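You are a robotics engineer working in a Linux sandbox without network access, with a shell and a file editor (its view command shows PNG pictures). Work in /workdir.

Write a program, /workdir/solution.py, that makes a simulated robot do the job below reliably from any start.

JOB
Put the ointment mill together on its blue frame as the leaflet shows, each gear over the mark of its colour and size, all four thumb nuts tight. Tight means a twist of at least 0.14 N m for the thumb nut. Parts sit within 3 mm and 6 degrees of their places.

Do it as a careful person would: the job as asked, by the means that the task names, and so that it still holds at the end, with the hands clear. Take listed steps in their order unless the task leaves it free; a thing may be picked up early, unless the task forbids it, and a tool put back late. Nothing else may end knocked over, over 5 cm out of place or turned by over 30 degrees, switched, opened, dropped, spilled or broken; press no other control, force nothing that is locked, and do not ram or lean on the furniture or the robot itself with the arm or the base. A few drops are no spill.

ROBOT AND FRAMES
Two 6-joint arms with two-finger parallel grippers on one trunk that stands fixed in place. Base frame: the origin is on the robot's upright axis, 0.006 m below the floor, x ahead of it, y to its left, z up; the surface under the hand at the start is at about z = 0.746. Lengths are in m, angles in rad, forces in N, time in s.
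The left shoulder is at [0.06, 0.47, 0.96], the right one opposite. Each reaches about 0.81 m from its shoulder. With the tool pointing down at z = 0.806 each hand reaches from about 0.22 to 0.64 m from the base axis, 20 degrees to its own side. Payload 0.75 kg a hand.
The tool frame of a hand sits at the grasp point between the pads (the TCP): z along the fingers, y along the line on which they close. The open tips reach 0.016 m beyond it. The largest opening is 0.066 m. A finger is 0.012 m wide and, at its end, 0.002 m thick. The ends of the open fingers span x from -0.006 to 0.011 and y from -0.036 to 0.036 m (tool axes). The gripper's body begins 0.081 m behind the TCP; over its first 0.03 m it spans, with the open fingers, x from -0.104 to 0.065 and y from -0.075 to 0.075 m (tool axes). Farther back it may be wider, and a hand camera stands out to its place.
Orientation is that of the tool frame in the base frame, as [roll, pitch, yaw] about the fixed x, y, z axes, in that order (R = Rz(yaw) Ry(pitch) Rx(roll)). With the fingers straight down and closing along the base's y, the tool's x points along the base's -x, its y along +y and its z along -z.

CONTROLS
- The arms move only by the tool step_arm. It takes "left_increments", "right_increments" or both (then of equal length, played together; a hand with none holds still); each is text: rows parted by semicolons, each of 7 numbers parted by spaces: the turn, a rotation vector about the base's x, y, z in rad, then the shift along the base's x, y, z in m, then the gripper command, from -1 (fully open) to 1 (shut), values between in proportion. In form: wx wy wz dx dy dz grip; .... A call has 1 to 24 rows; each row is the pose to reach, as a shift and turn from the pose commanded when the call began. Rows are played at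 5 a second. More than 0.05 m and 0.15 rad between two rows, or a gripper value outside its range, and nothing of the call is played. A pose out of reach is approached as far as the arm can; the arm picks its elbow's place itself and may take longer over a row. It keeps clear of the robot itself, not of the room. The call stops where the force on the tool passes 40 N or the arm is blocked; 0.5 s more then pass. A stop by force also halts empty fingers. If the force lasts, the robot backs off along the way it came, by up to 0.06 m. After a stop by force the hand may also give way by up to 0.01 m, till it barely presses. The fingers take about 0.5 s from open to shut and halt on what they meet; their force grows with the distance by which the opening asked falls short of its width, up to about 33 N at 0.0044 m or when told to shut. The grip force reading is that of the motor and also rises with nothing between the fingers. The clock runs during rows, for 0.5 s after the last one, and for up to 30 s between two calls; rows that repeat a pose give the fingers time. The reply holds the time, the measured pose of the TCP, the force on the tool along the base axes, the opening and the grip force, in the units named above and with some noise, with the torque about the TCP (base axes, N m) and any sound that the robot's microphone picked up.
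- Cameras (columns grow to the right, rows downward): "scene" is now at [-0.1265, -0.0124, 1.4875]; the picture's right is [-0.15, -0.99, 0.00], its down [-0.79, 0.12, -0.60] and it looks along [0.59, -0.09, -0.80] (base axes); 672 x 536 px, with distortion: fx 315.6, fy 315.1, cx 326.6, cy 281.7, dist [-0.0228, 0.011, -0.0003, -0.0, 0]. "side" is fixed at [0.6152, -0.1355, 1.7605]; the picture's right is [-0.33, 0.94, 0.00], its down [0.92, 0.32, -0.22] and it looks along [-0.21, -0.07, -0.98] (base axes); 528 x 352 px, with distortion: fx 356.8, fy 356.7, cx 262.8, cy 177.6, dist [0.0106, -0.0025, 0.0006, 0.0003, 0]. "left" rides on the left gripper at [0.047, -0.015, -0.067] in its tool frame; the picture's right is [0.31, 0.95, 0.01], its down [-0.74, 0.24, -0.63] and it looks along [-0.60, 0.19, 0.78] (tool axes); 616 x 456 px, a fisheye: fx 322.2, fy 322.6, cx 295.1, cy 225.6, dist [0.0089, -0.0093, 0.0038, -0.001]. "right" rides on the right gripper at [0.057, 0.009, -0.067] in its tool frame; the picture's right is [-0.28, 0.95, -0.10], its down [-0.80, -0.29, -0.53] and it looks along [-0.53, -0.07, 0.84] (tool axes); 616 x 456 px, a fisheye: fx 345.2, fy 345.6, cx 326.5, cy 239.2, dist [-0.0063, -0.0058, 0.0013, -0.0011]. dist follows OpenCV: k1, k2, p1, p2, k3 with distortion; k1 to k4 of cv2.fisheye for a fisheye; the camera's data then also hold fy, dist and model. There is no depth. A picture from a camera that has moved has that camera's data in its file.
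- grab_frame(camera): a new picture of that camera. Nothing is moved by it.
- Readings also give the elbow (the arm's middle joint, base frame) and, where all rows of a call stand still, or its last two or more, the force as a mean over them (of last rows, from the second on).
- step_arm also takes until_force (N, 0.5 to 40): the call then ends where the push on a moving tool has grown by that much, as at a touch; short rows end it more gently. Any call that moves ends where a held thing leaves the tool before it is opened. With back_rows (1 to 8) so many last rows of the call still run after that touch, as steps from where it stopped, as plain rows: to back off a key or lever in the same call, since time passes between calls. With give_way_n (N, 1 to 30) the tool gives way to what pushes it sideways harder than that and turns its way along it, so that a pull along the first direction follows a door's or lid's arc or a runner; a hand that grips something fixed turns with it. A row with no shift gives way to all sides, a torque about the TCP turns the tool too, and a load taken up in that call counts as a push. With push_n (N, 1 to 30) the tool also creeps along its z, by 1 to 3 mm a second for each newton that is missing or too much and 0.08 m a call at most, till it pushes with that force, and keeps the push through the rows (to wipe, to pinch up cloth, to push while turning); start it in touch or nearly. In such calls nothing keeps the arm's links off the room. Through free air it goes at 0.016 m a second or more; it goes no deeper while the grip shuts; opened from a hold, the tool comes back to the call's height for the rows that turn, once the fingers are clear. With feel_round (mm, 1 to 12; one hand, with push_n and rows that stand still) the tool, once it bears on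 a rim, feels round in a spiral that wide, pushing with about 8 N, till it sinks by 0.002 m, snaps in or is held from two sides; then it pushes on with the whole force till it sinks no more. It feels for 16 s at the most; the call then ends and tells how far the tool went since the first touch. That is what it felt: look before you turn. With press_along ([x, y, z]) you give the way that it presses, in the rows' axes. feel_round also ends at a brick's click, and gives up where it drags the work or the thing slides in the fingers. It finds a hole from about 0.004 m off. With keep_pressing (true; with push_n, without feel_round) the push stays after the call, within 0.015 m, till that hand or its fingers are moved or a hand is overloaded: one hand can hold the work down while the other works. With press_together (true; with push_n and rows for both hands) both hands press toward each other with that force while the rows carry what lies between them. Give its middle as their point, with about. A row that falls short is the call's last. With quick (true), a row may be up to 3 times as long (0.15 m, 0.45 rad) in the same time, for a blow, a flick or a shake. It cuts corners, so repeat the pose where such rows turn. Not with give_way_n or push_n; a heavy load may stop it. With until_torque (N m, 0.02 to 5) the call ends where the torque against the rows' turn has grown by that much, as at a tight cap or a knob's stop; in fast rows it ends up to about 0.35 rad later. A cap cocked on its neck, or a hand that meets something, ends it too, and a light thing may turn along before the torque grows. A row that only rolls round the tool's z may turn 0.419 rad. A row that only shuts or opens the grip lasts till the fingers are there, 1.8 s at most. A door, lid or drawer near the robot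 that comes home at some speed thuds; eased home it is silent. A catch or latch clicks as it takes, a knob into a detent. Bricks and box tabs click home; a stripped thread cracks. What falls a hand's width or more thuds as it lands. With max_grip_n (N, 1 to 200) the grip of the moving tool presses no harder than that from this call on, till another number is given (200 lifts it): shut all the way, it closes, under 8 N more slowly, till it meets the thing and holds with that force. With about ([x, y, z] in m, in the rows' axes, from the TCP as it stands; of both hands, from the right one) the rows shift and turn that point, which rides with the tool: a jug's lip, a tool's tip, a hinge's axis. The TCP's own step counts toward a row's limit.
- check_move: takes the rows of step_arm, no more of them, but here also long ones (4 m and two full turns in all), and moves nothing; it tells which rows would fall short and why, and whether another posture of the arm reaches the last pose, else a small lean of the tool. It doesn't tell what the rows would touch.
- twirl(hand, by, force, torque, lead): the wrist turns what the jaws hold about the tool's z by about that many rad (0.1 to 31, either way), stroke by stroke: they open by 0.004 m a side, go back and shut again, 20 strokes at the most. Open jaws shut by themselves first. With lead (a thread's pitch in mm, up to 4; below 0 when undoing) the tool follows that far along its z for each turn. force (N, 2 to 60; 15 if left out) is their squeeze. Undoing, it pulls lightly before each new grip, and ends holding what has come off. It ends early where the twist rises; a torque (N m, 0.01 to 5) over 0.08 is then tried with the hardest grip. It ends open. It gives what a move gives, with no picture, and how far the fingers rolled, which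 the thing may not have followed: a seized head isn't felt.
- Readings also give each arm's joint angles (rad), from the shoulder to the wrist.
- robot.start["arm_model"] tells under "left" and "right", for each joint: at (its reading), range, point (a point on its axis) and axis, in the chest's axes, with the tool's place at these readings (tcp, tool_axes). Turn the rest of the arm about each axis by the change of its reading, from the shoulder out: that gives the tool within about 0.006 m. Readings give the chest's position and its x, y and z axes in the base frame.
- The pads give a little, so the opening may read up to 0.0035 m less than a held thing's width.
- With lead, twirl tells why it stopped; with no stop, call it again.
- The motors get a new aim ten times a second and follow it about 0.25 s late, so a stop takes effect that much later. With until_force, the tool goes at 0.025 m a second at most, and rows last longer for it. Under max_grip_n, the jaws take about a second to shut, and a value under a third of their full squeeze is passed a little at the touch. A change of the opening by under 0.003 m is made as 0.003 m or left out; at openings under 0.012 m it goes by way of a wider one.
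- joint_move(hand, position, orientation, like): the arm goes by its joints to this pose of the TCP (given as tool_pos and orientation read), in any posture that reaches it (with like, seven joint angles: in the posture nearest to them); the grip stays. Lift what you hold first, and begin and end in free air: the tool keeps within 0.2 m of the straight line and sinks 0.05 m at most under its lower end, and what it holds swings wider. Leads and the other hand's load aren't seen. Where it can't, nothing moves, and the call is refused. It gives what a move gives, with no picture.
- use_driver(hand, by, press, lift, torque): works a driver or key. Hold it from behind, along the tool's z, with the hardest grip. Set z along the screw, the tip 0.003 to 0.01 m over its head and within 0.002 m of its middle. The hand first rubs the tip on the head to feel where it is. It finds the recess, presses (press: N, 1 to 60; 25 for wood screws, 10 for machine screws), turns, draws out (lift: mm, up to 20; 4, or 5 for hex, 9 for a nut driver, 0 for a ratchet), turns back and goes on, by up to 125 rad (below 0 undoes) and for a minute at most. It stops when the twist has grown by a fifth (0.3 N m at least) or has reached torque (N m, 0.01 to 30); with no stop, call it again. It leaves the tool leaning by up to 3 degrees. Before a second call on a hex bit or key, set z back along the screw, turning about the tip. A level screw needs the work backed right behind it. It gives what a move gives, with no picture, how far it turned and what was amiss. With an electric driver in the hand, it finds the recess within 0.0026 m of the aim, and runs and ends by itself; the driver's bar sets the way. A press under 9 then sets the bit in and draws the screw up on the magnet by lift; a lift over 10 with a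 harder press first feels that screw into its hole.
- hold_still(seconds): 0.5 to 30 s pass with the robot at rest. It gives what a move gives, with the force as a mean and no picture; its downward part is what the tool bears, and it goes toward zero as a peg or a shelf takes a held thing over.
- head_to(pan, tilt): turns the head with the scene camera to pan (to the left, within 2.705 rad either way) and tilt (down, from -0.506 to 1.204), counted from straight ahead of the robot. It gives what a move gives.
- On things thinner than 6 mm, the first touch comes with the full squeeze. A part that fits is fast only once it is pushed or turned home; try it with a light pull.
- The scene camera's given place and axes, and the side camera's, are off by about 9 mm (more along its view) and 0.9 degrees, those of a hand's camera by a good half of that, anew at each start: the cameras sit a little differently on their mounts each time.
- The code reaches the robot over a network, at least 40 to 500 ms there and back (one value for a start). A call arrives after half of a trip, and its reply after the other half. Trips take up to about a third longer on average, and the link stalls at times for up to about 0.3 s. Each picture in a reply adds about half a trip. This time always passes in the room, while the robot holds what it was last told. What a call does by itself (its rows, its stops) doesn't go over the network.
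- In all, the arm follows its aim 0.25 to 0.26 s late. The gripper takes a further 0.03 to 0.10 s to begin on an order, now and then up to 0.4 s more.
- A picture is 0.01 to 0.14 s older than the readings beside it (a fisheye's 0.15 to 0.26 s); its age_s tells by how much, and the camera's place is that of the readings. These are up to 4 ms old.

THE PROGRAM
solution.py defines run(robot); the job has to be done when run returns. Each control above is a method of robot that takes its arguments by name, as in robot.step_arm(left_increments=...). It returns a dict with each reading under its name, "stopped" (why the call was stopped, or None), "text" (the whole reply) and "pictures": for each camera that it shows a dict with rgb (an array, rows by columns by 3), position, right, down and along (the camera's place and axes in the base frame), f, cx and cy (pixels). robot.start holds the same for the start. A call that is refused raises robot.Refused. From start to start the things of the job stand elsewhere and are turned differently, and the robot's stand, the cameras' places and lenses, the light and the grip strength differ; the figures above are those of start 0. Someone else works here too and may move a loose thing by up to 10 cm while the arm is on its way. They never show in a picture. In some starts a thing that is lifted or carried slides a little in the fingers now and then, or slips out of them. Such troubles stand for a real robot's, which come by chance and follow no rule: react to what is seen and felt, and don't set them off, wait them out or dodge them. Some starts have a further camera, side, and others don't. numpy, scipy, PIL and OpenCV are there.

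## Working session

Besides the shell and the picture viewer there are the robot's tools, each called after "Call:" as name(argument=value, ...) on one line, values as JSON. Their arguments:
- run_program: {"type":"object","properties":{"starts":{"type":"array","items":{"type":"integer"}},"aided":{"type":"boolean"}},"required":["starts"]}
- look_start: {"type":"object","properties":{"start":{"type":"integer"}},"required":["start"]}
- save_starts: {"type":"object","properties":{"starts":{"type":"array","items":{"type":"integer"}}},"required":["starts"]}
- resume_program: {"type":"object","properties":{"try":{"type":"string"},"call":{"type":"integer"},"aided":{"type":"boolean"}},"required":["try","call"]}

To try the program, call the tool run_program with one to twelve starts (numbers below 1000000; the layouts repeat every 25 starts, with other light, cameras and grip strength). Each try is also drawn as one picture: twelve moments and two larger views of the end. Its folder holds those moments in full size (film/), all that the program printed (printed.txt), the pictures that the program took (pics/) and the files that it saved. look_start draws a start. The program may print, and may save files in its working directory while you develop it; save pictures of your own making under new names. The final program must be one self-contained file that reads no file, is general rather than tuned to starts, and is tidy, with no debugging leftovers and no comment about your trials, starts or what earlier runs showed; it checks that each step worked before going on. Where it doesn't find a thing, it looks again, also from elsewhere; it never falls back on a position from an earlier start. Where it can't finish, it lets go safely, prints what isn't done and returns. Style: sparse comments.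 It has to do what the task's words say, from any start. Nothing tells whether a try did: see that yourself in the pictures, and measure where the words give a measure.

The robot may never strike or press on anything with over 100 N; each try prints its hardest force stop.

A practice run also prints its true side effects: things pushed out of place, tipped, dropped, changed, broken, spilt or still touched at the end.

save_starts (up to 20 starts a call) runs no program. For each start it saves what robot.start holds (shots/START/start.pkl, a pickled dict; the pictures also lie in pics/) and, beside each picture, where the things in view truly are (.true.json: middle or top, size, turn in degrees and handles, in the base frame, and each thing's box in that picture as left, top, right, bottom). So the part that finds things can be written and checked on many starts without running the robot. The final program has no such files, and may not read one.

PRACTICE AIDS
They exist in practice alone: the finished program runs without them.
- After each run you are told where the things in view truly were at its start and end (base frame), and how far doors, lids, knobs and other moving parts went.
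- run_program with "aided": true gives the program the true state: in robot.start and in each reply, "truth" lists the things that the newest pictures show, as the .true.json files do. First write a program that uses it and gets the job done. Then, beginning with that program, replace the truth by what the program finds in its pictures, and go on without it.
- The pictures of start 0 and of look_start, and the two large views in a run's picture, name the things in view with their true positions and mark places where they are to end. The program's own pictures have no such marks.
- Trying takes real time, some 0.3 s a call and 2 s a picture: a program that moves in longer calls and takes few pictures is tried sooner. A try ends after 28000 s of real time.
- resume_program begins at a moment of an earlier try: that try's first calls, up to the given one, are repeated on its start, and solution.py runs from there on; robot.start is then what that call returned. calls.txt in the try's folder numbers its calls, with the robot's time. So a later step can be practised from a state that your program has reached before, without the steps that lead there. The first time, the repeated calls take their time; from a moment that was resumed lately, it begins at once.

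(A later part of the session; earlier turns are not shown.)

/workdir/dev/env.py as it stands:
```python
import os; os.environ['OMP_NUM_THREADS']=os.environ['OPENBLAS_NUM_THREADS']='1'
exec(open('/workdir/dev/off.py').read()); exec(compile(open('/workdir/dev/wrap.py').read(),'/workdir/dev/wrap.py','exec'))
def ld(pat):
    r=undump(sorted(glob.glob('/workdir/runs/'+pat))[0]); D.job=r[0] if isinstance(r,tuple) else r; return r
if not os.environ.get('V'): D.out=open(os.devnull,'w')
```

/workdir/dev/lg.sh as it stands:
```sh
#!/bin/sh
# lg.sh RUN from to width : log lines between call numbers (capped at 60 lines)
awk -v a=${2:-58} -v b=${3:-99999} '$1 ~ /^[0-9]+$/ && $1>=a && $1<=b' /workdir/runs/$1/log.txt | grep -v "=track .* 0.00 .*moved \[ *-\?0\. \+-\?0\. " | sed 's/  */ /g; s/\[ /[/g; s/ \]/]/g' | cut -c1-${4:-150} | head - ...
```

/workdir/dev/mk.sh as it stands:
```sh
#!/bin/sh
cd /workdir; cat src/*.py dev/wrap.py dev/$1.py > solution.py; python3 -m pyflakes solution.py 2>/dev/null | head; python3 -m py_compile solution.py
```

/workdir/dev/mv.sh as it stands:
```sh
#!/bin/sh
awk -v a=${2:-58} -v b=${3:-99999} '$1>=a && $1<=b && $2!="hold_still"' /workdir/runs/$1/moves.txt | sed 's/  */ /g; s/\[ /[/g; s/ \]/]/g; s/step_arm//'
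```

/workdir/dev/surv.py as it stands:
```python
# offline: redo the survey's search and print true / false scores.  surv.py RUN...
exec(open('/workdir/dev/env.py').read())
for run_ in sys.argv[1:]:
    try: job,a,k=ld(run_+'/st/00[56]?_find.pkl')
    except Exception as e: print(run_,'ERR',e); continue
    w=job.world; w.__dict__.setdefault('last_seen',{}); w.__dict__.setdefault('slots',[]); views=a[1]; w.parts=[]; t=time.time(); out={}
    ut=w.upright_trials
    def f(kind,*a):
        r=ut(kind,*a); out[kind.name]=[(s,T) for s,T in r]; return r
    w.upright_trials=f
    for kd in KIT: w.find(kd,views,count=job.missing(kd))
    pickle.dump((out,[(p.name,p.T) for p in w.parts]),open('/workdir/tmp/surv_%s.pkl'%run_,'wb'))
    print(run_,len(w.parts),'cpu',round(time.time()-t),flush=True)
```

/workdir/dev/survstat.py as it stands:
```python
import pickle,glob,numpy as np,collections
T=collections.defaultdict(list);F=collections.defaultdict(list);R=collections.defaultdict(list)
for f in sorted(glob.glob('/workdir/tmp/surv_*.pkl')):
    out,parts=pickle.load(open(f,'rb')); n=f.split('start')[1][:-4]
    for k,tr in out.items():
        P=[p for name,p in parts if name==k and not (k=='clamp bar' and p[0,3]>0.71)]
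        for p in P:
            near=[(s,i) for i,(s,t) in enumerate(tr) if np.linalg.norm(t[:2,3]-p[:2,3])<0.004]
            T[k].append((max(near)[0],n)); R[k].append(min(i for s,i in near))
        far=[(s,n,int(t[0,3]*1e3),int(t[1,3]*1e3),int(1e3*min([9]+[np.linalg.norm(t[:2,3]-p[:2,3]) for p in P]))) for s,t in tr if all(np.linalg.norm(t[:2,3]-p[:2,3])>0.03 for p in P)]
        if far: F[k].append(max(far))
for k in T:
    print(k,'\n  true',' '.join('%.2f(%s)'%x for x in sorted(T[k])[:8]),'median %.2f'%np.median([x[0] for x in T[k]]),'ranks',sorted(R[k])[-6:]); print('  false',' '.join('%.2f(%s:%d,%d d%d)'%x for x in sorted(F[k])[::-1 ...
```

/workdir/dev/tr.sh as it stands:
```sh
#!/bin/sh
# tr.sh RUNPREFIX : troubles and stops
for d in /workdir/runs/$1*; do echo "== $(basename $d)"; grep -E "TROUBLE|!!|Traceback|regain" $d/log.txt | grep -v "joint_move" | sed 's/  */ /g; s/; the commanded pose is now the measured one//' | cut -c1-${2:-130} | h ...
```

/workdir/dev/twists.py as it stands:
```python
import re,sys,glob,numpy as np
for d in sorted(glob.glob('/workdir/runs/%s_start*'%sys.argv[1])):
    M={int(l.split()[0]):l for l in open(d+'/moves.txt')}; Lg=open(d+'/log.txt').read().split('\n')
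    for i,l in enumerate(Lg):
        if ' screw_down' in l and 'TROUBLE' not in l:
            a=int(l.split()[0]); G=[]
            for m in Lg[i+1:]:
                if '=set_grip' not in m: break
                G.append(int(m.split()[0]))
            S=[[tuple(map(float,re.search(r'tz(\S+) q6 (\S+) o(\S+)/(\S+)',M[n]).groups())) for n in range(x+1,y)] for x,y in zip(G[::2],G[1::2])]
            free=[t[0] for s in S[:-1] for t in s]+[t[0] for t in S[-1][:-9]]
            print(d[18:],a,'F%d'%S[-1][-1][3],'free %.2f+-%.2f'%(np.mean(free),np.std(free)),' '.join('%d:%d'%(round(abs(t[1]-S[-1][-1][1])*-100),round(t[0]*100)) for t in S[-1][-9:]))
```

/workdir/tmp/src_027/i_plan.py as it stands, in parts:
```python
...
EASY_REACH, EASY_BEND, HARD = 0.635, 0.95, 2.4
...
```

```bash
cd /workdir && dev/mv.sh 027_start209 274 292 | cut -c1-200; dev/lg.sh 027_start209 228 240 130 | grep -v "=settle"; dev/lg.sh 027_start209 270 300 130 | grep -v "=settle" | head -14; for r in 203 205 206 207 209 210; do grep -c "=sink" runs/027_start$r/log.txt; tail -1 runs/027_start$r/log.txt | cut -c1-20; done | xargs; python3 dev/twists.py 027 | cut -c1-150 | tail -30
```

```text
274  r [418.9 -229.8 848.7] F[-2.8 -1.3 3.4] tz-0.07 q6 1.53 o3.4/26 d[0. 0. 0. 0. 0. 0. 1000.]
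275  l [424.7 -105.4 847.6] F[21.5 -26.9 -0.4] tz-0.22 q6 1.59 o3.4/26 r [406.7 -222.5 848.7] F[15.9 9.3 -8.3] tz-0.07 q6 1.55 o3.1/26 d[-1.5 -0.2 21.8 -20.6 8.3 -0.9 1000.] d[0.1 0.4 26.1 -17.5 8.1 5
276  l [401.3 -95.6 847.7] F[20.3 -25.8 0.] tz-0.26 q6 1.47 o3.6/25 r [383. -211.7 848.5] F[12.9 9.7 -11.2] tz-0.19 q6 1.53 o2.9/27 d[-1.5 -0.3 19.5 -26.6 8.8 0.2 1000.] d[-1.3 0.6 19.8 -20.5 7.7 -0.2
277  l [378.2 -86.9 847.6] F[21.7 -28.5 -0.4] tz-0.29 q6 1.38 o3.6/26 r [362.3 -202.2 849.] F[12.5 12.2 -7.4] tz0.09 q6 1.51 o2.6/26 d[-1.5 -0.6 32.2 -27.3 8.3 0.2 1000.] d[-0.9 -0.1 32.5 -16.9 6.1 -0
278  l [364.1 -81.3 847.4] F[-5.6 5.1 -0.4] tz0.09 q6 1.31 o3.6/27 r [349.8 -194.5 848.5] F[-3.8 1.5 -3.5] tz-0.21 q6 1.51 o1.8/26 d[-1.3 -0.5 25.1 -24.6 7.8 0.2 1000.] d[-0.7 -0. 25.1 -13.6 4.8 -0.1 
279  l [346.7 -72.9 847.9] F[17.4 -25.5 -7.7] tz0.16 q6 1.26 o3.6/26 r [332.6 -185.5 850.8] F[12.2 14.5 -14.3] tz0.00 q6 1.55 o1.8/26 d[-0.6 0.1 -21.4 -26.7 9.3 10.3 1000.] d[0.8 1.4 5.1 -16.3 4.5 8.8
280  l [324.4 -64.2 848.6] F[16.7 -28. -9.7] tz-0.17 q6 1.18 o3.6/26 r [313.4 -177.4 852.9] F[8.8 18.1 -13.1] tz-0.04 q6 1.56 o1.8/26 d[-1. -0.2 1.8 -24.3 8. 0.2 1000.] d[-1. 0.8 1.6 -13.8 2.7 -0.1 10
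281  l [314.3 -60.3 849.2] F[-4.2 2.6 0.5] tz0.24 q6 1.12 o3.6/26 r [305.3 -173.7 853.4] F[-4.1 -0.2 -1.2] tz-0.18 q6 1.56 o1.8/26 d[-1.2 -0.7 28.5 -23.4 7.5 0.2 1000.] d[-0.5 -0.2 28.3 -12.8 3.1 -0.1
282  l [297.9 -50.6 850.] F[14.6 -24.5 -8.7] tz-0.07 q6 1.05 o3.6/26 r [287.9 -163.3 853.9] F[10.3 15.2 -12.] tz-0.11 q6 1.61 o1.8/26 d[-0.7 -0.3 -1.3 -28.2 9.8 9. 1000.] d[-0.3 1.6 0.6 -18. 5.6 3.7 1
283  l [282.8 -47.1 850.1] F[16.7 -28.2 -10.1] tz-0.22 q6 0.97 o3.6/26 r [277.4 -161.5 854.6] F[8. 17.1 -11.] tz-0.02 q6 1.59 o2.1/26 d[-0.6 -0.2 -4.7 -17.2 3.5 0.1 1000.] d[-0.7 0.4 -5. -6.6 -1.2 -0.
284  l [274.6 -46.9 850.4] F[17.3 -28.3 -10.7] tz-0.27 q6 0.90 o3.6/26 r [271.8 -161.5 855.4] F[0. 16.4 -8.8] tz-0.28 q6 1.57 o2.1/26 d[-0.9 -0.9 43.3 -10.5 0.7 0.1 1000.] d[0.7 -1.8 43.3 0.5 -2.1 0.1
285  l [274.8 -46.8 850.6] F[0.9 -5.6 -0.2] tz-0.11 q6 0.89 o3.6/26 r [271.9 -161.1 855.4] F[-2.5 -1.8 1.7] tz-0.12 q6 1.52 o2.1/26 d[-0.3 -0.3 14.3 -3.7 0.4 0. 1000.] d[-1.6 -1.8 13.3 6.4 -2.3 -9.1 1
286  l [274.7 -46.7 850.5] F[5.9 -15. -5.7] tz0.22 q6 0.93 o3.6/26 r [271.7 -159. 853.3] F[-8.4 -6.5 11.7] tz0.16 q6 1.49 o1.8/26 d[0.5 0.3 -22.6 -4. 0.4 7.7 1000.] d[-1.8 -0.5 -21.1 6.5 -3. -7.6 1000
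287  l [274.7 -46.7 850.5] F[11.6 -22.4 -8.9] tz-0.15 q6 0.92 o3.6/26 r [271.8 -159.1 853.] F[-11.2 -2. 10.3] tz-0.26 q6 1.47 o1.8/26 d[-0.1 -0.1 0. -3.9 0.2 0. 1000.] d[0.4 -0.7 0.1 6.7 -4.9 0. 1000.
288  l [274.8 -47.1 850.5] F[-0.4 2.2 -1.5] tz-0.15 q6 0.92 o3.4/26 d[-28.1 -5.5 20.4 11. -7.1 8.3 1000.]
289  r [271.8 -159.3 853.2] F[4.6 4. -7.8] tz-0.11 q6 1.46 o1.8/26 d[25.7 -10.5 30.8 -11.3 11.7 12.4 1000.]
290  l [276.2 -49.5 854.] F[1.2 -1.6 -5.9] tz0.12 q6 0.92 o31.5/0 d[0. 0. 0. 0. 0. 0. 49.1]
291  l [277. -53. 902.4] F[1.7 -1. -6.6] tz-0.14 q6 1.15 o31.5/0 d[-14.7 -12.4 2.8 1.2 -0.8 49.6 49.1]
292  r [273.7 -158.6 856.5] F[7.1 4.5 -4.1] tz0.27 q6 1.46 o31.7/0 d[0. 0. 0. 0. 0. 0. 49.1]
 228 360 =track frame 0.77 ['0.78/434', 'p1.00'] moved [-0.1 0.4 -0.1 -0. -0. 0.1] 
 234 367 =set_grip right 0.00 2.90
 235 369 !! step_arm stopped in row 5 (left hand): the force on the tool passed its limit at 40 N (the readings are from after the
 240 377 =set_grip left 31.38 31.20
 270 421 =track frame 0.79 ['0.81/438', 'p1.00'] moved [-0.1 -0. -0.1 -0. 0. 0.] 
 274 426 =set_grip right 0.00 3.40
 278 435 !! step_arm stopped in row 6 (left hand): the force on the tool passed its limit at 40 N (the readings are from after the
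 281 440 !! step_arm stopped in row 5 (left hand): the force on the tool passed its limit at 40 N (the readings are from after the
 285 447 !! step_arm stopped in row 4 (left hand): the force on the tool passed its limit at 40 N (the readings are from after the
 290 454 =set_grip left 31.38 31.50
 292 457 =set_grip right 31.38 31.70
 296 460 =follow_mill True ['0.82/1130'] [1. -2.2 0.1 0. -0. 0.3] [0.7 -2.6 0.8 0.1 0. 0.3] 
 296 460 install drive roller (0,31,82,0)
 296 460 search_table drive roller
 296 460 misfit drive roller 121.92 [-241.2 219.9 -42.6 0.2 0.2 -3.8]
 296 460 =best_carry drive roller <left c0.7 lean31 drop0>
 296 460 pick drive roller <left c0.7 lean31 drop0>
 296 460 reach_for drive roller <left c0.7 lean31 drop0>
22 1198 1750 =travel 19 1132 1610 =travel 20 1213 1962 =travel 19 1138 1997 =travel 21 1270 1814 =travel 24 1262 2114 =travel
start203 785 F33 free 0.05+-0.03 -9:41 0:53
start203 884 F33 free 0.04+-0.04 -7:25 0:49
start203 1005 F33 free 0.06+-0.05 -8:28 0:45
start203 1104 F33 free 0.04+-0.03 -10:46 0:47
start205 656 F27 free 0.02+-0.02 -19:27 -9:28 0:30
start205 772 F27 free 0.03+-0.02 -39:18 -28:13 -20:21 -10:26 0:33
start205 912 F28 free 0.03+-0.07 -11:45 0:49
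start205 1022 F27 free 0.04+-0.06 -26:18 -15:11 -7:30 0:53
start206 784 F20 free 0.01+-0.04 -127:3 -87:-2 -48:9 -9:27 0:31
start206 892 F20 free 0.04+-0.02 -57:1 -19:18 -9:27 0:31
start206 996 F19 free 0.05+-0.06 -31:25 -21:23 -8:2 0:17
start206 1118 F20 free 0.03+-0.03 -87:5 -48:5 -10:31 0:31
start207 757 F34 free 0.04+-0.03 -287:4 -248:0 -207:6 -168:10 -127:5 -87:3 -48:8 -10:37 0:27
start207 855 F33 free 0.03+-0.02 -257:9 -217:5 -177:4 -138:3 -98:5 -58:5 -19:17 -9:24 0:29
start207 961 F33 free 0.06+-0.04 -288:6 -248:8 -208:6 -168:-1 -128:9 -88:7 -48:8 -10:29 0:31
start207 1052 F33 free 0.03+-0.02 -257:1 -218:2 -177:4 -137:6 -97:-2 -58:4 -19:20 -9:25 0:28
start209 833 F26 free 0.04+-0.04 -286:3 -246:2 -206:-2 -166:5 -126:-1 -86:-1 -47:11 -9:23 0:31
start209 955 F26 free 0.02+-0.03 -227:-1 -186:1 -147:4 -107:-1 -67:1 -28:17 -19:17 -9:25 0:25
start209 1073 F26 free 0.02+-0.06 -256:0 -217:5 -176:-2 -136:-1 -96:4 -56:-1 -18:15 -9:32 0:27
start209 1174 F26 free -0.01+-0.04 -257:0 -217:2 -178:4 -138:6 -98:0 -57:4 -19:25 -9:24 0:35
start210 826 F26 free 0.03+-0.04 -217:3 -177:3 -137:6 -97:5 -57:6 -19:14 -9:30 0:24
start210 936 F26 free 0.03+-0.02 -247:2 -207:5 -167:2 -127:5 -87:3 -48:11 -10:33 0:33
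start210 1050 F26 free 0.03+-0.03 -228:4 -188:1 -148:1 -108:1 -68:5 -30:24 -19:21 -9:19 0:22
start210 1162 F26 free 0.04+-0.03 -247:5 -207:4 -167:6 -127:4 -87:8 -48:8 -10:30 0:35
```

```bash
cd /workdir
dev/mk.sh s1; cp -r src tmp/src_028; python3 dev/fake.py "[15]" | cut -c1-200; free -m | head -2; rm -rf runs/02[1-2]_*/ov runs/02[1-2]_*/st; df -h . | tail -1
```

```text
15 [6, 6] [305. -90. 740.]@-90 ['chute'] [305.8 -89.4 740. ]@-90 [-30.4  20.6] gap 52 [] sim 845 cpu 58
               total        used        free      shared  buff/cache   available
Mem:            3984         402        3454          13         409        3582
/dev/vda        252G   12G   70G  14% /
```

Call:
run_program(starts=[211,212,213,214,215,216,217,229])

```text
start 211: the program ran to its end; ended at 2373 s after 1502 calls; force stops 1, the hardest at 40 N; side effects: none; picture: runs/028_start211/film.png
truly, at the start (base frame, m): mill frame middle [0.498, -0.108, 0.796], turned -94.0 degrees; drive roller middle [0.669, 0.134, 0.77], turned -98.0 degrees; feed roller middle [0.548, 0.157, 0.769], turned -98.0 degrees; outlet roller middle [0.607, 0.135, 0.772], turned -98.0 degrees; clamp bar middle [0.589, -0.254, 0.741], turned -102.0 degrees; gear guard middle [0.585, -0.373, 0.79], turned -87.0 degrees; clamp bar middle [0.565, -0.305, 0.741], turned -108.0 degrees; gear guard middle [0.54, -0.424, 0.79], turned 80.0 degrees; hopper middle [0.393, -0.373, 0.751], turned -81.0 degrees; outlet chute middle [0.383, -0.248, 0.766], turned -4.0 degrees; catch pot middle [0.379, 0.048, 0.746], turned -95.0 degrees; thumb nut middle [0.335, 0.128, 0.738], turned -165.0 degrees; thumb nut middle [0.396, 0.214, 0.738], turned 160.0 degrees; thumb nut middle [0.422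, 0.171, 0.738], turned -169.0 degrees; thumb nut middle [0.449, 0.102, 0.738], turned 162.0 degrees; roller cradle middle [0.608, 0.142, 0.745], turned -98.0 degrees
truly, at the end (base frame, m): mill frame middle [0.313, -0.103, 0.796], turned -91.0 degrees; drive roller middle [0.344, -0.105, 0.815], turned -91.0 degrees; feed roller middle [0.38, -0.096, 0.815], turned -91.0 degrees; outlet roller middle [0.307, -0.111, 0.817], turned -91.0 degrees; clamp bar middle [0.342, -0.164, 0.851], turned -91.0 degrees; gear guard middle [0.342, -0.189, 0.802], turned -91.0 degrees; clamp bar middle [0.345, -0.042, 0.851], turned -91.0 degrees; gear guard middle [0.346, -0.018, 0.802], turned 89.0 degrees; hopper middle [0.362, -0.103, 0.856], turned -91.0 degrees; outlet chute middle [0.265, -0.102, 0.778], turned -92.0 degrees; catch pot middle [0.227, -0.102, 0.758], turned -166.0 degrees; thumb nut middle [0.277, -0.041, 0.861], turned -133.0 degrees; thumb nut middle [0.413, -0.044, 0.861], turned 101.0 degrees; thumb nut middle [0.41, -0.167, 0.861], turned 14.0 degrees; thumb nut middle [0.274, -0.163, 0.861], turned -93.0 degrees; epidermis block middle [0.416, -0.494, 0.74], turned -95.0 degrees
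The mill is together and its four thumb nuts are tight.
calls 1502 wall 3485 cpu 512 MB 518

start 212: the program ran to its end; ended at 1845 s after 1178 calls; force stops 0; side effects: none; picture: runs/028_start212/film.png
truly, at the start (base frame, m): mill frame middle [0.469, -0.146, 0.813], turned -100.0 degrees; drive roller middle [0.628, 0.102, 0.787], turned -81.0 degrees; feed roller middle [0.51, 0.091, 0.786], turned -81.0 degrees; outlet roller middle [0.571, 0.086, 0.789], turned -81.0 degrees; clamp bar middle [0.545, -0.297, 0.759], turned -91.0 degrees; gear guard middle [0.494, -0.4, 0.807], turned -82.0 degrees; clamp bar middle [0.537, -0.338, 0.759], turned -88.0 degrees; gear guard middle [0.546, -0.458, 0.807], turned 87.0 degrees; hopper middle [0.321, -0.421, 0.769], turned -87.0 degrees; outlet chute middle [0.361, -0.31, 0.784], turned -18.0 degrees; catch pot middle [0.344, 0.006, 0.764], turned -87.0 degrees; thumb nut middle [0.291, 0.121, 0.756], turned -140.0 degrees; thumb nut middle [0.392, 0.167, 0.756], turned -168.0 degrees; thumb nut middle [0.362, 0.098, 0.756], turned -175.0 degrees; thumb nut middle [0.422, 0.045, 0.756], turned 157.0 degrees; roller cradle middle [0.57, 0.093, 0.762], turned -81.0 degrees
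truly, at the end (base frame, m): mill frame middle [0.302, -0.092, 0.813], turned -90.0 degrees; drive roller middle [0.332, -0.093, 0.831], turned -90.0 degrees; feed roller middle [0.368, -0.084, 0.831], turned -90.0 degrees; outlet roller middle [0.297, -0.098, 0.833], turned -90.0 degrees; clamp bar middle [0.333, -0.151, 0.866], turned -90.0 degrees; gear guard middle [0.332, -0.175, 0.818], turned -90.0 degrees; clamp bar middle [0.333, -0.032, 0.866], turned -90.0 degrees; gear guard middle [0.333, -0.008, 0.818], turned 90.0 degrees; hopper middle [0.35, -0.091, 0.871], turned -90.0 degrees; outlet chute middle [0.256, -0.092, 0.795], turned -90.0 degrees; catch pot middle [0.219, -0.091, 0.775], turned 3.0 degrees; thumb nut middle [0.398, -0.152, 0.876], turned 75.0 degrees; thumb nut middle [0.266, -0.152, 0.876], turned -155.0 degrees; thumb nut middle [0.266, -0.032, 0.876], turned 44.0 degrees; thumb nut middle [0.398, -0.033, 0.876], turned 72.0 degrees; epidermis block middle [0.38, -0.535, 0.757], turned -113.0 degrees
The mill is together and its four thumb nuts are tight.
calls 1178 wall 2762 cpu 207 MB 519

start 213: the program ran to its end; ended at 1517 s after 1100 calls; force stops 0; side effects: none; picture: runs/028_start213/film.png
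truly, at the start (base frame, m): mill frame middle [0.512, -0.063, 0.806], turned -87.0 degrees; drive roller middle [0.652, 0.131, 0.781], turned -106.0 degrees; feed roller middle [0.541, 0.17, 0.78], turned -105.0 degrees; outlet roller middle [0.594, 0.14, 0.783], turned -106.0 degrees; clamp bar middle [0.602, -0.19, 0.753], turned -87.0 degrees; gear guard middle [0.672, -0.335, 0.8], turned -113.0 degrees; clamp bar middle [0.585, -0.264, 0.753], turned -90.0 degrees; gear guard middle [0.622, -0.39, 0.8], turned 73.0 degrees; hopper middle [0.396, -0.36, 0.763], turned -78.0 degrees; outlet chute middle [0.438, -0.24, 0.778], turned -21.0 degrees; catch pot middle [0.319, 0.083, 0.758], turned -122.0 degrees; thumb nut middle [0.293, 0.13, 0.751], turned 174.0 degrees; thumb nut middle [0.332, 0.199, 0.751], turned 168.0 degrees; thumb nut middle [0.371, 0.132, 0.751], turned -163.0 degrees; thumb nut middle [0.443, 0.097, 0.751], turned 176.0 degrees; roller cradle middle [0.596, 0.147, 0.757], turned -106.0 degrees
truly, at the end (base frame, m): mill frame middle [0.303, -0.082, 0.806], turned -90.0 degrees; drive roller middle [0.332, -0.083, 0.824], turned -90.0 degrees; feed roller middle [0.367, -0.075, 0.824], turned -90.0 degrees; outlet roller middle [0.298, -0.089, 0.826], turned -90.0 degrees; clamp bar middle [0.333, -0.14, 0.859], turned -90.0 degrees; gear guard middle [0.333, -0.164, 0.811], turned -90.0 degrees; clamp bar middle [0.332, -0.023, 0.859], turned -90.0 degrees; gear guard middle [0.332, 0.0, 0.811], turned 90.0 degrees; hopper middle [0.35, -0.081, 0.863], turned -89.0 degrees; outlet chute middle [0.257, -0.083, 0.789], turned -89.0 degrees; catch pot middle [0.222, -0.084, 0.769], turned 108.0 degrees; thumb nut middle [0.398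, -0.14, 0.868], turned 26.0 degrees; thumb nut middle [0.268, -0.141, 0.868], turned 159.0 degrees; thumb nut middle [0.267, -0.024, 0.868], turned 68.0 degrees; thumb nut middle [0.397, -0.023, 0.868], turned 60.0 degrees; fat block middle [0.417, -0.529, 0.76], turned -33.0 degrees
The mill is together and its four thumb nuts are tight.
calls 1100 wall 2399 cpu 198 MB 520

start 214: the program ran to its end; ended at 1607 s after 1134 calls; force stops 1, the hardest at 40 N; side effects: none; picture: runs/028_start214/film.png
truly, at the start (base frame, m): mill frame middle [0.516, -0.033, 0.809], turned -108.0 degrees; drive roller middle [0.621, 0.218, 0.782], turned -86.0 degrees; feed roller middle [0.497, 0.217, 0.782], turned -86.0 degrees; outlet roller middle [0.56, 0.207, 0.784], turned -86.0 degrees; clamp bar middle [0.519, -0.182, 0.753], turned -96.0 degrees; gear guard middle [0.53, -0.301, 0.803], turned -93.0 degrees; clamp bar middle [0.548, -0.24, 0.753], turned -96.0 degrees; gear guard middle [0.501, -0.369, 0.803], turned 79.0 degrees; hopper middle [0.309, -0.268, 0.764], turned -69.0 degrees; outlet chute middle [0.358, -0.158, 0.779], turned -8.0 degrees; catch pot middle [0.326, 0.034, 0.759], turned -137.0 degrees; thumb nut middle [0.327, 0.244, 0.751], turned -134.0 degrees; thumb nut middle [0.428, 0.306, 0.751], turned 150.0 degrees; thumb nut middle [0.305, 0.176, 0.751], turned -156.0 degrees; thumb nut middle [0.362, 0.173, 0.751], turned 146.0 degrees; roller cradle middle [0.559, 0.214, 0.757], turned -86.0 degrees
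truly, at the end (base frame, m): mill frame middle [0.31, -0.012, 0.809], turned -93.0 degrees; drive roller middle [0.341, -0.015, 0.828], turned -93.0 degrees; feed roller middle [0.378, -0.008, 0.828], turned -93.0 degrees; outlet roller middle [0.304, -0.02, 0.83], turned -93.0 degrees; clamp bar middle [0.338, -0.075, 0.864], turned -94.0 degrees; gear guard middle [0.336, -0.1, 0.815], turned -93.0 degrees; clamp bar middle [0.346, 0.048, 0.864], turned -93.0 degrees; gear guard middle [0.347, 0.072, 0.815], turned 87.0 degrees; hopper middle [0.36, -0.014, 0.869], turned -94.0 degrees; outlet chute middle [0.262, -0.009, 0.791], turned -94.0 degrees; catch pot middle [0.225, -0.007, 0.771], turned 69.0 degrees; thumb nut middle [0.276, 0.052, 0.874], turned -121.0 degrees; thumb nut middle [0.406, -0.079, 0.874], turned -31.0 degrees; thumb nut middle [0.269, -0.071, 0.874], turned 144.0 degrees; thumb nut middle [0.413, 0.043, 0.874], turned 166.0 degrees; fat block middle [0.359, -0.505, 0.759], turned -87.0 degrees
The mill is together and its four thumb nuts are tight.
calls 1134 wall 2649 cpu 221 MB 519

start 215: the program ran to its end; ended at 1549 s after 1108 calls; force stops 0; side effects: none; picture: runs/028_start215/film.png
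truly, at the start (base frame, m): mill frame middle [0.533, -0.119, 0.806], turned -88.0 degrees; drive roller middle [0.617, 0.134, 0.779], turned -83.0 degrees; feed roller middle [0.496, 0.126, 0.779], turned -83.0 degrees; outlet roller middle [0.558, 0.119, 0.781], turned -83.0 degrees; clamp bar middle [0.557, -0.246, 0.751], turned -91.0 degrees; gear guard middle [0.53, -0.378, 0.8], turned -71.0 degrees; clamp bar middle [0.586, -0.295, 0.751], turned -89.0 degrees; gear guard middle [0.629, -0.436, 0.8], turned 84.0 degrees; hopper middle [0.378, -0.344, 0.761], turned -41.0 degrees; outlet chute middle [0.284, -0.132, 0.776], turned -31.0 degrees; catch pot middle [0.358, 0.087, 0.756], turned -119.0 degrees; thumb nut middle [0.275, 0.095, 0.748], turned -155.0 degrees; thumb nut middle [0.328, 0.224, 0.748], turned -179.0 degrees; thumb nut middle [0.26, 0.051, 0.748], turned 172.0 degrees; thumb nut middle [0.427, 0.151, 0.748], turned -134.0 degrees; epidermis block middle [0.39, -0.494, 0.749], turned -144.0 degrees
truly, at the end (base frame, m): mill frame middle [0.31, -0.093, 0.806], turned -91.0 degrees; drive roller middle [0.34, -0.095, 0.825], turned -91.0 degrees; feed roller middle [0.377, -0.086, 0.824], turned -91.0 degrees; outlet roller middle [0.304, -0.101, 0.826], turned -91.0 degrees; clamp bar middle [0.341, -0.032, 0.86], turned -91.0 degrees; gear guard middle [0.339, -0.179, 0.811], turned -91.0 degrees; clamp bar middle [0.34, -0.154, 0.86], turned -91.0 degrees; gear guard middle [0.342, -0.008, 0.811], turned 89.0 degrees; hopper middle [0.359, -0.093, 0.865], turned 89.0 degrees; outlet chute middle [0.262, -0.092, 0.788], turned -91.0 degrees; catch pot middle [0.225, -0.092, 0.768], turned 110.0 degrees; thumb nut middle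 [0.274, -0.032, 0.87], turned -41.0 degrees; thumb nut middle [0.272, -0.153, 0.87], turned 118.0 degrees; thumb nut middle [0.409, -0.034, 0.87], turned 0.0 degrees; thumb nut middle [0.407, -0.155, 0.87], turned 80.0 degrees; epidermis block middle [0.39, -0.494, 0.749], turned -144.0 degrees
The mill is together and its four thumb nuts are tight.
calls 1108 wall 2439 cpu 200 MB 497

start 216: the program ran to its end; ended at 1878 s after 1204 calls; force stops 0; side effects: none; picture: runs/028_start216/film.png
truly, at the start (base frame, m): mill frame middle [0.503, -0.112, 0.805], turned -101.0 degrees; drive roller middle [0.673, 0.057, 0.778], turned -115.0 degrees; feed roller middle [0.567, 0.113, 0.778], turned -115.0 degrees; outlet roller middle [0.616, 0.075, 0.78], turned -115.0 degrees; clamp bar middle [0.577, -0.255, 0.75], turned -98.0 degrees; gear guard middle [0.605, -0.38, 0.798], turned -84.0 degrees; clamp bar middle [0.554, -0.327, 0.75], turned -87.0 degrees; gear guard middle [0.619, -0.442, 0.798], turned 89.0 degrees; hopper middle [0.414, -0.378, 0.76], turned -111.0 degrees; outlet chute middle [0.421, -0.257, 0.775], turned -17.0 degrees; catch pot middle [0.407, 0.111, 0.755], turned -68.0 degrees; thumb nut middle [0.433, 0.226, 0.747], turned -164.0 degrees; thumb nut middle [0.49, 0.205, 0.747], turned 175.0 degrees; thumb nut middle [0.417, 0.05, 0.747], turned -171.0 degrees; thumb nut middle [0.484, 0.09, 0.747], turned -136.0 degrees; epidermis block middle [0.375, -0.504, 0.748], turned -88.0 degrees
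truly, at the end (base frame, m): mill frame middle [0.304, -0.091, 0.805], turned -91.0 degrees; drive roller middle [0.334, -0.093, 0.823], turned -91.0 degrees; feed roller middle [0.37, -0.085, 0.822], turned -91.0 degrees; outlet roller middle [0.299, -0.099, 0.825], turned -90.0 degrees; clamp bar middle [0.334, -0.151, 0.858], turned -91.0 degrees; gear guard middle [0.334, -0.176, 0.81], turned -91.0 degrees; clamp bar middle [0.336, -0.031, 0.858], turned -91.0 degrees; gear guard middle [0.336, -0.008, 0.81], turned 89.0 degrees; hopper middle [0.354, -0.091, 0.863], turned -91.0 degrees; outlet chute middle [0.257, -0.091, 0.787], turned -91.0 degrees; catch pot middle [0.22, -0.091, 0.767], turned 161.0 degrees; thumb nut middle [0.267, -0.151, 0.868], turned -39.0 degrees; thumb nut middle [0.401, -0.153, 0.868], turned 22.0 degrees; thumb nut middle [0.402, -0.033, 0.868], turned -169.0 degrees; thumb nut middle [0.268, -0.031, 0.868], turned -113.0 degrees; epidermis block middle [0.375, -0.504, 0.748], turned -88.0 degrees
The mill is together and its four thumb nuts are tight.
calls 1204 wall 2814 cpu 203 MB 482

start 217: the program ran to its end; ended at 1957 s after 1087 calls; force stops 1, the hardest at 40 N; side effects: none; picture: runs/028_start217/film.png
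truly, at the start (base frame, m): mill frame middle [0.507, -0.092, 0.806], turned -100.0 degrees; drive roller middle [0.623, 0.148, 0.779], turned -105.0 degrees; feed roller middle [0.506, 0.186, 0.779], turned -104.0 degrees; outlet roller middle [0.562, 0.156, 0.781], turned -104.0 degrees; clamp bar middle [0.549, -0.235, 0.75], turned -94.0 degrees; gear guard middle [0.607, -0.359, 0.8], turned -98.0 degrees; clamp bar middle [0.541, -0.292, 0.75], turned -102.0 degrees; gear guard middle [0.562, -0.41, 0.8], turned 60.0 degrees; hopper middle [0.385, -0.37, 0.761], turned -63.0 degrees; outlet chute middle [0.401, -0.245, 0.776], turned 9.0 degrees; catch pot middle [0.302, -0.006, 0.756], turned -65.0 degrees; thumb nut middle [0.271, 0.101, 0.748], turned -162.0 degrees; thumb nut middle [0.337, 0.137, 0.748], turned -155.0 degrees; thumb nut middle [0.348, 0.187, 0.748], turned 144.0 degrees; thumb nut middle [0.418, 0.108, 0.748], turned 161.0 degrees; roller cradle middle [0.563, 0.163, 0.754], turned -104.0 degrees
truly, at the end (base frame, m): mill frame middle [0.308, -0.039, 0.806], turned -92.0 degrees; drive roller middle [0.339, -0.042, 0.825], turned -92.0 degrees; feed roller middle [0.376, -0.035, 0.824], turned -92.0 degrees; outlet roller middle [0.303, -0.048, 0.827], turned -92.0 degrees; clamp bar middle [0.342, 0.021, 0.861], turned -92.0 degrees; gear guard middle [0.336, -0.127, 0.812], turned -92.0 degrees; clamp bar middle [0.337, -0.102, 0.861], turned -92.0 degrees; gear guard middle [0.343, 0.045, 0.812], turned 88.0 degrees; hopper middle [0.359, -0.04, 0.866], turned 88.0 degrees; outlet chute middle [0.26, -0.037, 0.788], turned -92.0 degrees; catch pot middle [0.223, -0.035, 0.767], turned -137.0 degrees; thumb nut middle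 [0.273, 0.024, 0.871], turned -134.0 degrees; thumb nut middle [0.268, -0.099, 0.871], turned 171.0 degrees; thumb nut middle [0.41, 0.018, 0.871], turned 89.0 degrees; thumb nut middle [0.405, -0.105, 0.871], turned -133.0 degrees; epidermis block middle [0.415, -0.491, 0.748], turned -94.0 degrees
The mill is together and its four thumb nuts are tight.
calls 1087 wall 2813 cpu 205 MB 508

start 229: the program ran to its end; ended at 7606 s after 3178 calls; force stops 7, the hardest at 40 N; side effects: none; picture: runs/028_start229/film.png
truly, at the start (base frame, m): mill frame middle [0.524, -0.017, 0.803], turned -93.0 degrees; drive roller middle [0.667, 0.185, 0.776], turned -100.0 degrees; feed roller middle [0.547, 0.214, 0.776], turned -100.0 degrees; outlet roller middle [0.605, 0.188, 0.778], turned -100.0 degrees; clamp bar middle [0.564, -0.158, 0.747], turned -87.0 degrees; gear guard middle [0.585, -0.298, 0.797], turned -75.0 degrees; clamp bar middle [0.547, -0.219, 0.747], turned -79.0 degrees; gear guard middle [0.633, -0.343, 0.797], turned 95.0 degrees; hopper middle [0.351, -0.234, 0.757], turned -120.0 degrees; outlet chute middle [0.331, -0.08, 0.773], turned 16.0 degrees; catch pot middle [0.354, 0.101, 0.752], turned -124.0 degrees; thumb nut middle [0.293, 0.192, 0.744], turned 177.0 degrees; thumb nut middle [0.388, 0.286, 0.744], turned -133.0 degrees; thumb nut middle [0.329, 0.216, 0.744], turned -148.0 degrees; thumb nut middle [0.45, 0.173, 0.744], turned 153.0 degrees; roller cradle middle [0.607, 0.196, 0.751], turned -100.0 degrees
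truly, at the end (base frame, m): mill frame middle [0.306, -0.03, 0.803], turned -91.0 degrees; drive roller middle [0.337, -0.03, 0.822], turned -91.0 degrees; feed roller middle [0.374, -0.024, 0.822], turned -91.0 degrees; outlet roller middle [0.3, -0.039, 0.824], turned -91.0 degrees; clamp bar middle [0.339, 0.031, 0.859], turned -91.0 degrees; gear guard middle [0.336, -0.118, 0.809], turned -91.0 degrees; clamp bar middle [0.337, -0.093, 0.859], turned -91.0 degrees; gear guard middle [0.339, 0.056, 0.809], turned 89.0 degrees; hopper middle [0.351, -0.234, 0.757], turned -120.0 degrees; outlet chute middle [0.258, -0.03, 0.785], turned -91.0 degrees; catch pot middle [0.22, -0.03, 0.764], turned 153.0 degrees; thumb nut middle [0.407, 0.03, 0.869], turned 151.0 degrees; thumb nut middle [0.405, -0.094, 0.869], turned 54.0 degrees; thumb nut middle [0.267, -0.092, 0.869], turned -115.0 degrees; thumb nut middle [0.41, -0.095, 0.884], turned -155.0 degrees; fat block middle [0.423, -0.49, 0.753], turned -132.0 degrees
Giving up: a thumb nut is not to be found.
Not done: fit the thumb nut, fit the hopper.
calls 3178 wall 9109 cpu 2048 MB 574
```

```bash
cd /workdir && dev/tr.sh 028 120 24
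```

```text
== 028_start211
 180 290 !! step_arm stopped in row 4 (left hand): the force on the tool passed its limit at 40 N (the readings are from
 732 994 !! step_arm heard: thud | stopped in row 1 (right hand): the held thing left the tool
 732 994 TROUBLE settle the right hand can't get to its place
 734 997 regain thumb nut
 830 1190 TROUBLE fit_in the thumb nut is not where it was
 830 1190 regain thumb nut
1060 1630 TROUBLE sight the thumb nut is not where it was
1060 1630 regain thumb nut
1270 1960 TROUBLE install the thumb nut is out of reach
1270 1960 regain thumb nut
1309 2050 regain thumb nut
1350 2139 regain thumb nut
== 028_start212
== 028_start213
== 028_start214
 110 195 !! step_arm stopped in row 7 (left hand): the force on the tool passed its limit at 40 N (the readings are from
 124 221 !! step_arm stopped in row 6 (left hand): the arm was blocked
 618 852 TROUBLE sight the thumb nut is not where it was
 618 852 regain thumb nut
== 028_start215
== 028_start216
== 028_start217
 165 328 !! step_arm stopped in row 7 (left hand): the force on the tool passed its limit at 40 N (the readings are from
== 028_start229
 64 156 TROUBLE sight the thumb nut is not where it was
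 65 158 regain thumb nut
 257 473 !! step_arm stopped in row 4 (left hand): the force on the tool passed its limit at 40 N (the readings are from
 572 966 !! step_arm stopped in row 5 (right hand): the held thing left the tool
 572 966 TROUBLE travel the guard is not where it was
 574 970 regain guard
 607 1052 TROUBLE reach_for the right hand's fingers don't get to their place
 627 1082 !! step_arm stopped in row 2 (right hand): the force on the tool passed its limit at 40 N (the readings are fr
 627 1082 TROUBLE settle the right hand can't get to its place
 904 1491 !! step_arm stopped in row 2 (left hand): the force on the tool passed its limit at 40 N (the readings are fro
 904 1491 TROUBLE settle the left hand can't get to its place
 905 1493 !! step_arm stopped in row 5 (left hand): the force on the tool passed its limit at 40 N (the readings are fro
 906 1495 !! step_arm stopped in row 5 (left hand): the held thing left the tool
 906 1495 TROUBLE travel the thumb nut is not where it was
 908 1500 regain thumb nut
1030 1770 !! step_arm stopped in row 2 (left hand): the force on the tool passed its limit at 40 N (the readings are fro
1030 1770 TROUBLE settle the left hand can't get to its place
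1138 1972 !! step_arm stopped in row 2 (left hand): the force on the tool passed its limit at 40 N (the readings are fro
1138 1972 TROUBLE settle the left hand can't get to its place
1262 2195 !! step_arm stopped in row 2 (left hand): the force on the tool passed its limit at 40 N (the readings are fro
1746 3230 TROUBLE search_table a thumb nut is not to be found
1856 3572 TROUBLE search_table a thumb nut is not to be found
1966 3904 TROUBLE search_table a thumb nut is not to be found
2076 4237 TROUBLE search_table a thumb nut is not to be found
```

```bash
cd /workdir; dev/lg.sh 028_start229 860 1032 150 2000 | grep -v "=settle True\|best_carry thumb nut None" | awk '{k=$1 $3; if (k==p && $3=="=track") {c++; if (c>2) next} else c=0; p=k; print}' | head -75
```

```text
 863 1426 =track thumb nut 0.66 ['0.73/53', 'p0.87'] moved [-0.2 -0.1 0. 0. 0. 0.] 
 865 1428 =settle False 1 [-2.7 2.2 0.9 0. 0.1 0.2] b [8 -7 -17 -4 4 10] q3 1.43
 867 1431 =set_grip left 0.00 24.60
 870 1434 =track thumb nut 0.59 ['0.66/54'] moved [-0.6 -0. 0.1 0.3 3.6 0.7] 
 870 1434 fit_in thumb nut (62,100,130.3000,0)
 871 1438 =travel right [330. -450. 1060.]@0 [1.1 -0.2 1.4 -0.3 0.7 0.2]
 873 1448 =travel left [398.4 -86.3 904.5]@125 [-7.3 7.5 8.5 0.9 1.3 -0.3]
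 873 1448 =vantage right [483.1 -172.3 950.]@-178
 874 1454 =travel right [483.1 -172.3 950.]@-178 [-3.6 -2.9 3.2 -1. 1.2 -0.7]
 877 1455 =follow_mill True ['0.71/1411'] [-0.1 -0.8 0.2 -0.1 0.1 0.2] [0.6 0.1 0.2 0. -0. 0.1] 
 877 1455 =track thumb nut 0.55 ['0.58/118'] moved [-0.1 0.1 -0.6 0.8 -0. 0.1] 
 877 1455 insert thumb nut . (left,right)
 882 1461 =follow_mill True ['0.71/1206'] [-0.2 -0.1 0. 0. 0.1 0.1] [0.1 -0.1 0. -0. 0. 0.] 
 882 1461 =track thumb nut 0.61 ['0.64/118'] moved [0. 0.2 0.7 0.8 0.8 -0.] 
 887 1469 =settle False 5 [0.8 -0.1 -1.9 1.4 0.9 0.2] b [2 -10 -22 9 1 -1] q3 0.70
 891 1474 =sink 4 [0.1 -0.4 2.1 0.5 0.2 -0.2] Fz 5.40
 896 1480 =settle False 5 [-0.1 0.2 -4.3 0.5 0.1 -0.4] b [2 -23 -24 8 9 -15] q3 0.75
 899 1484 =sink 3 [-0.1 -0.2 2.1 0.3 0.2 0.1] Fz 3.70
 904 1491 !! step_arm stopped in row 2 (left hand): the force on the tool passed its limit at 40 N (the readings are from after the stop); the command
 904 1491 TROUBLE settle the left hand can't get to its place
 904 1491 recover the left hand can't get to its place
 904 1491 let_go left
 904 1491 =best_carry thumb nut <left c0.4 lean30 drop0>
 904 1491 =ferry thumb nut <left c0.4 lean30 drop0>
 904 1491 set_down thumb nut [380. 280.5 737.5]@-0
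 905 1493 !! step_arm stopped in row 5 (left hand): the force on the tool passed its limit at 40 N (the readings are from after the stop); the command
 906 1495 !! step_arm stopped in row 5 (left hand): the held thing left the tool; the commanded pose is now the measured one
 906 1495 TROUBLE travel the thumb nut is not where it was
 907 1497 =set_grip left 33.74 33.90
 908 1500 let_go right
 908 1500 regain thumb nut
 908 1500 search_table thumb nut
 911 1510 =travel left [330. 450. 1060.]@0 [1.1 -0.9 -0.2 0.1 1.5 -0.2]
 912 1514 =travel right [309.3 -149.7 982.5]@30 [-1.4 -0.2 -1.6 -1.4 0.7 -0.5]
 915 1520 =travel right [272.5 -47.1 972.4]@92 [-2.8 -4.6 3.8 -1. 0.9 -0.7]
 919 1530 =travel right [383.5 -241.3 954.5]@-7 [-1.7 -0.7 1.1 -0.2 1.5 -0.1]
 921 1531 =track thumb nut 0.32 ['0.34/132', 'p0.71'] moved [6.7 4.7 0. 0. -0. -0.] 
 921 1531 =track thumb nut 0.31 ['0.33/118', 'p0.92'] moved [-0.3 -1.6 -0. 0. 0. -0.] 
 921 1531 =track thumb nut 0.33 ['0.37/51', 'p0.98'] moved [2.8 5.2 0.2 0. -0. -0.] 
 921 1531 =find thumb nut
 921 1531 slow find 13.94
 922 1550 =travel right [309.3 -149.7 982.5]@30 [-1.6 -4.7 4.1 -0.9 0.4 -0.6]
 925 1555 =travel right [306.6 -213.6 954.5]@-37 [-2.1 -1.3 3.6 -0.4 0.7 -0.7]
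 928 1559 =travel right [373.1 -120.7 1002.3]@-127 [-3.2 -4.4 6.1 -0.3 0.2 -0.7]
 931 1564 =travel right [383.5 -241.3 954.5]@-7 [-1.1 -0.9 2.9 -0.3 1.4 0.2]
 935 1573 =travel right [385.4 -61.9 925.]@128 [-1.4 -6.1 6.7 -1. 0.2 -0.4]
 938 1580 =travel right [272.5 -47.1 972.4]@92 [-1.6 -1.7 -3.2 -1.9 1.3 -0.6]
 940 1582 =track thumb nut 0.31 ['0.31/248', 'p0.66'] moved [0.9 2.4 -0. -0. 0. -0.] 
 940 1582 =track thumb nut 0.34 ['0.36/133', 'p0.99'] moved [5.2 10.1 -0. 0. 0. -0.] 
 940 1582 =track thumb nut 0.34 ['0.55/52', 'p0.44'] moved [0. -0.2 -0.1 -0. 0. -0.] 
 940 1582 =find thumb nut
 940 1582 slow find 15.85
 940 1582 install thumb nut (62,100,130.3000,0)
 940 1582 search_table thumb nut
 941 1603 =travel right [309.3 -149.7 982.5]@30 [-1.1 -2. -0.7 -1.5 0.8 -0.8]
 944 1609 =travel right [272.5 -47.1 972.4]@92 [-0.7 -5. 5.4 -1.1 0.7 -0.7]
 948 1619 =travel right [383.5 -241.3 954.5]@-7 [-1.7 -0.7 0.7 -0.2 1.3 -0.2]
 950 1620 =track thumb nut 0.33 ['0.34/120', 'p0.95'] moved [2.7 2.5 -0. 0. 0. -0.] 
 950 1620 =track thumb nut 0.39 ['0.43/64', 'p0.98'] moved [7. 14. 0.3 0. -0. -0.] 
 950 1620 =track thumb nut 0.55 ['0.65/40', 'p0.63'] moved [2.7 8. -0. -0. -0. -0.] 
 950 1620 =find thumb nut
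 950 1620 slow find 10.43
 951 1636 =travel right [309.3 -149.7 982.5]@30 [-2.8 -5.4 3.8 -0.7 0.3 -0.8]
 954 1641 =travel right [306.6 -213.6 954.5]@-37 [-1.5 -0.6 2.6 -0.5 0.6 -0.6]
 957 1645 =travel right [373.1 -120.7 1002.3]@-127 [-0.9 -4.1 4.5 -0.2 0.5 -0.8]
 960 1649 =travel right [383.5 -241.3 954.5]@-7 [-3.1 -2.2 5.1 -0.4 1.5 -0.1]
 964 1658 =travel right [385.4 -61.9 925.]@128 [-3.2 -5.3 6.4 -1.1 0.6 -0.2]
 967 1666 =travel right [272.5 -47.1 972.4]@92 [-1.7 -1.6 -2.9 -1.8 1.1 -0.7]
 969 1667 =track thumb nut 0.35 ['0.37/88', 'p1.00'] moved [8.7 11.6 0. -0. -0. 0.] 
 969 1667 =find thumb nut
 969 1667 slow find 15.94
 969 1667 misfit thumb nut 123.68 [-66.3 300.6 -129.6 -0. -0. -9.4]
 969 1667 =best_carry thumb nut <left c0.8 lean30 drop0>
 969 1667 =best_carry thumb nut <left c0.8 lean30 drop0>
 969 1667 =best_carry thumb nut <left c0.7 lean30 drop0>
```

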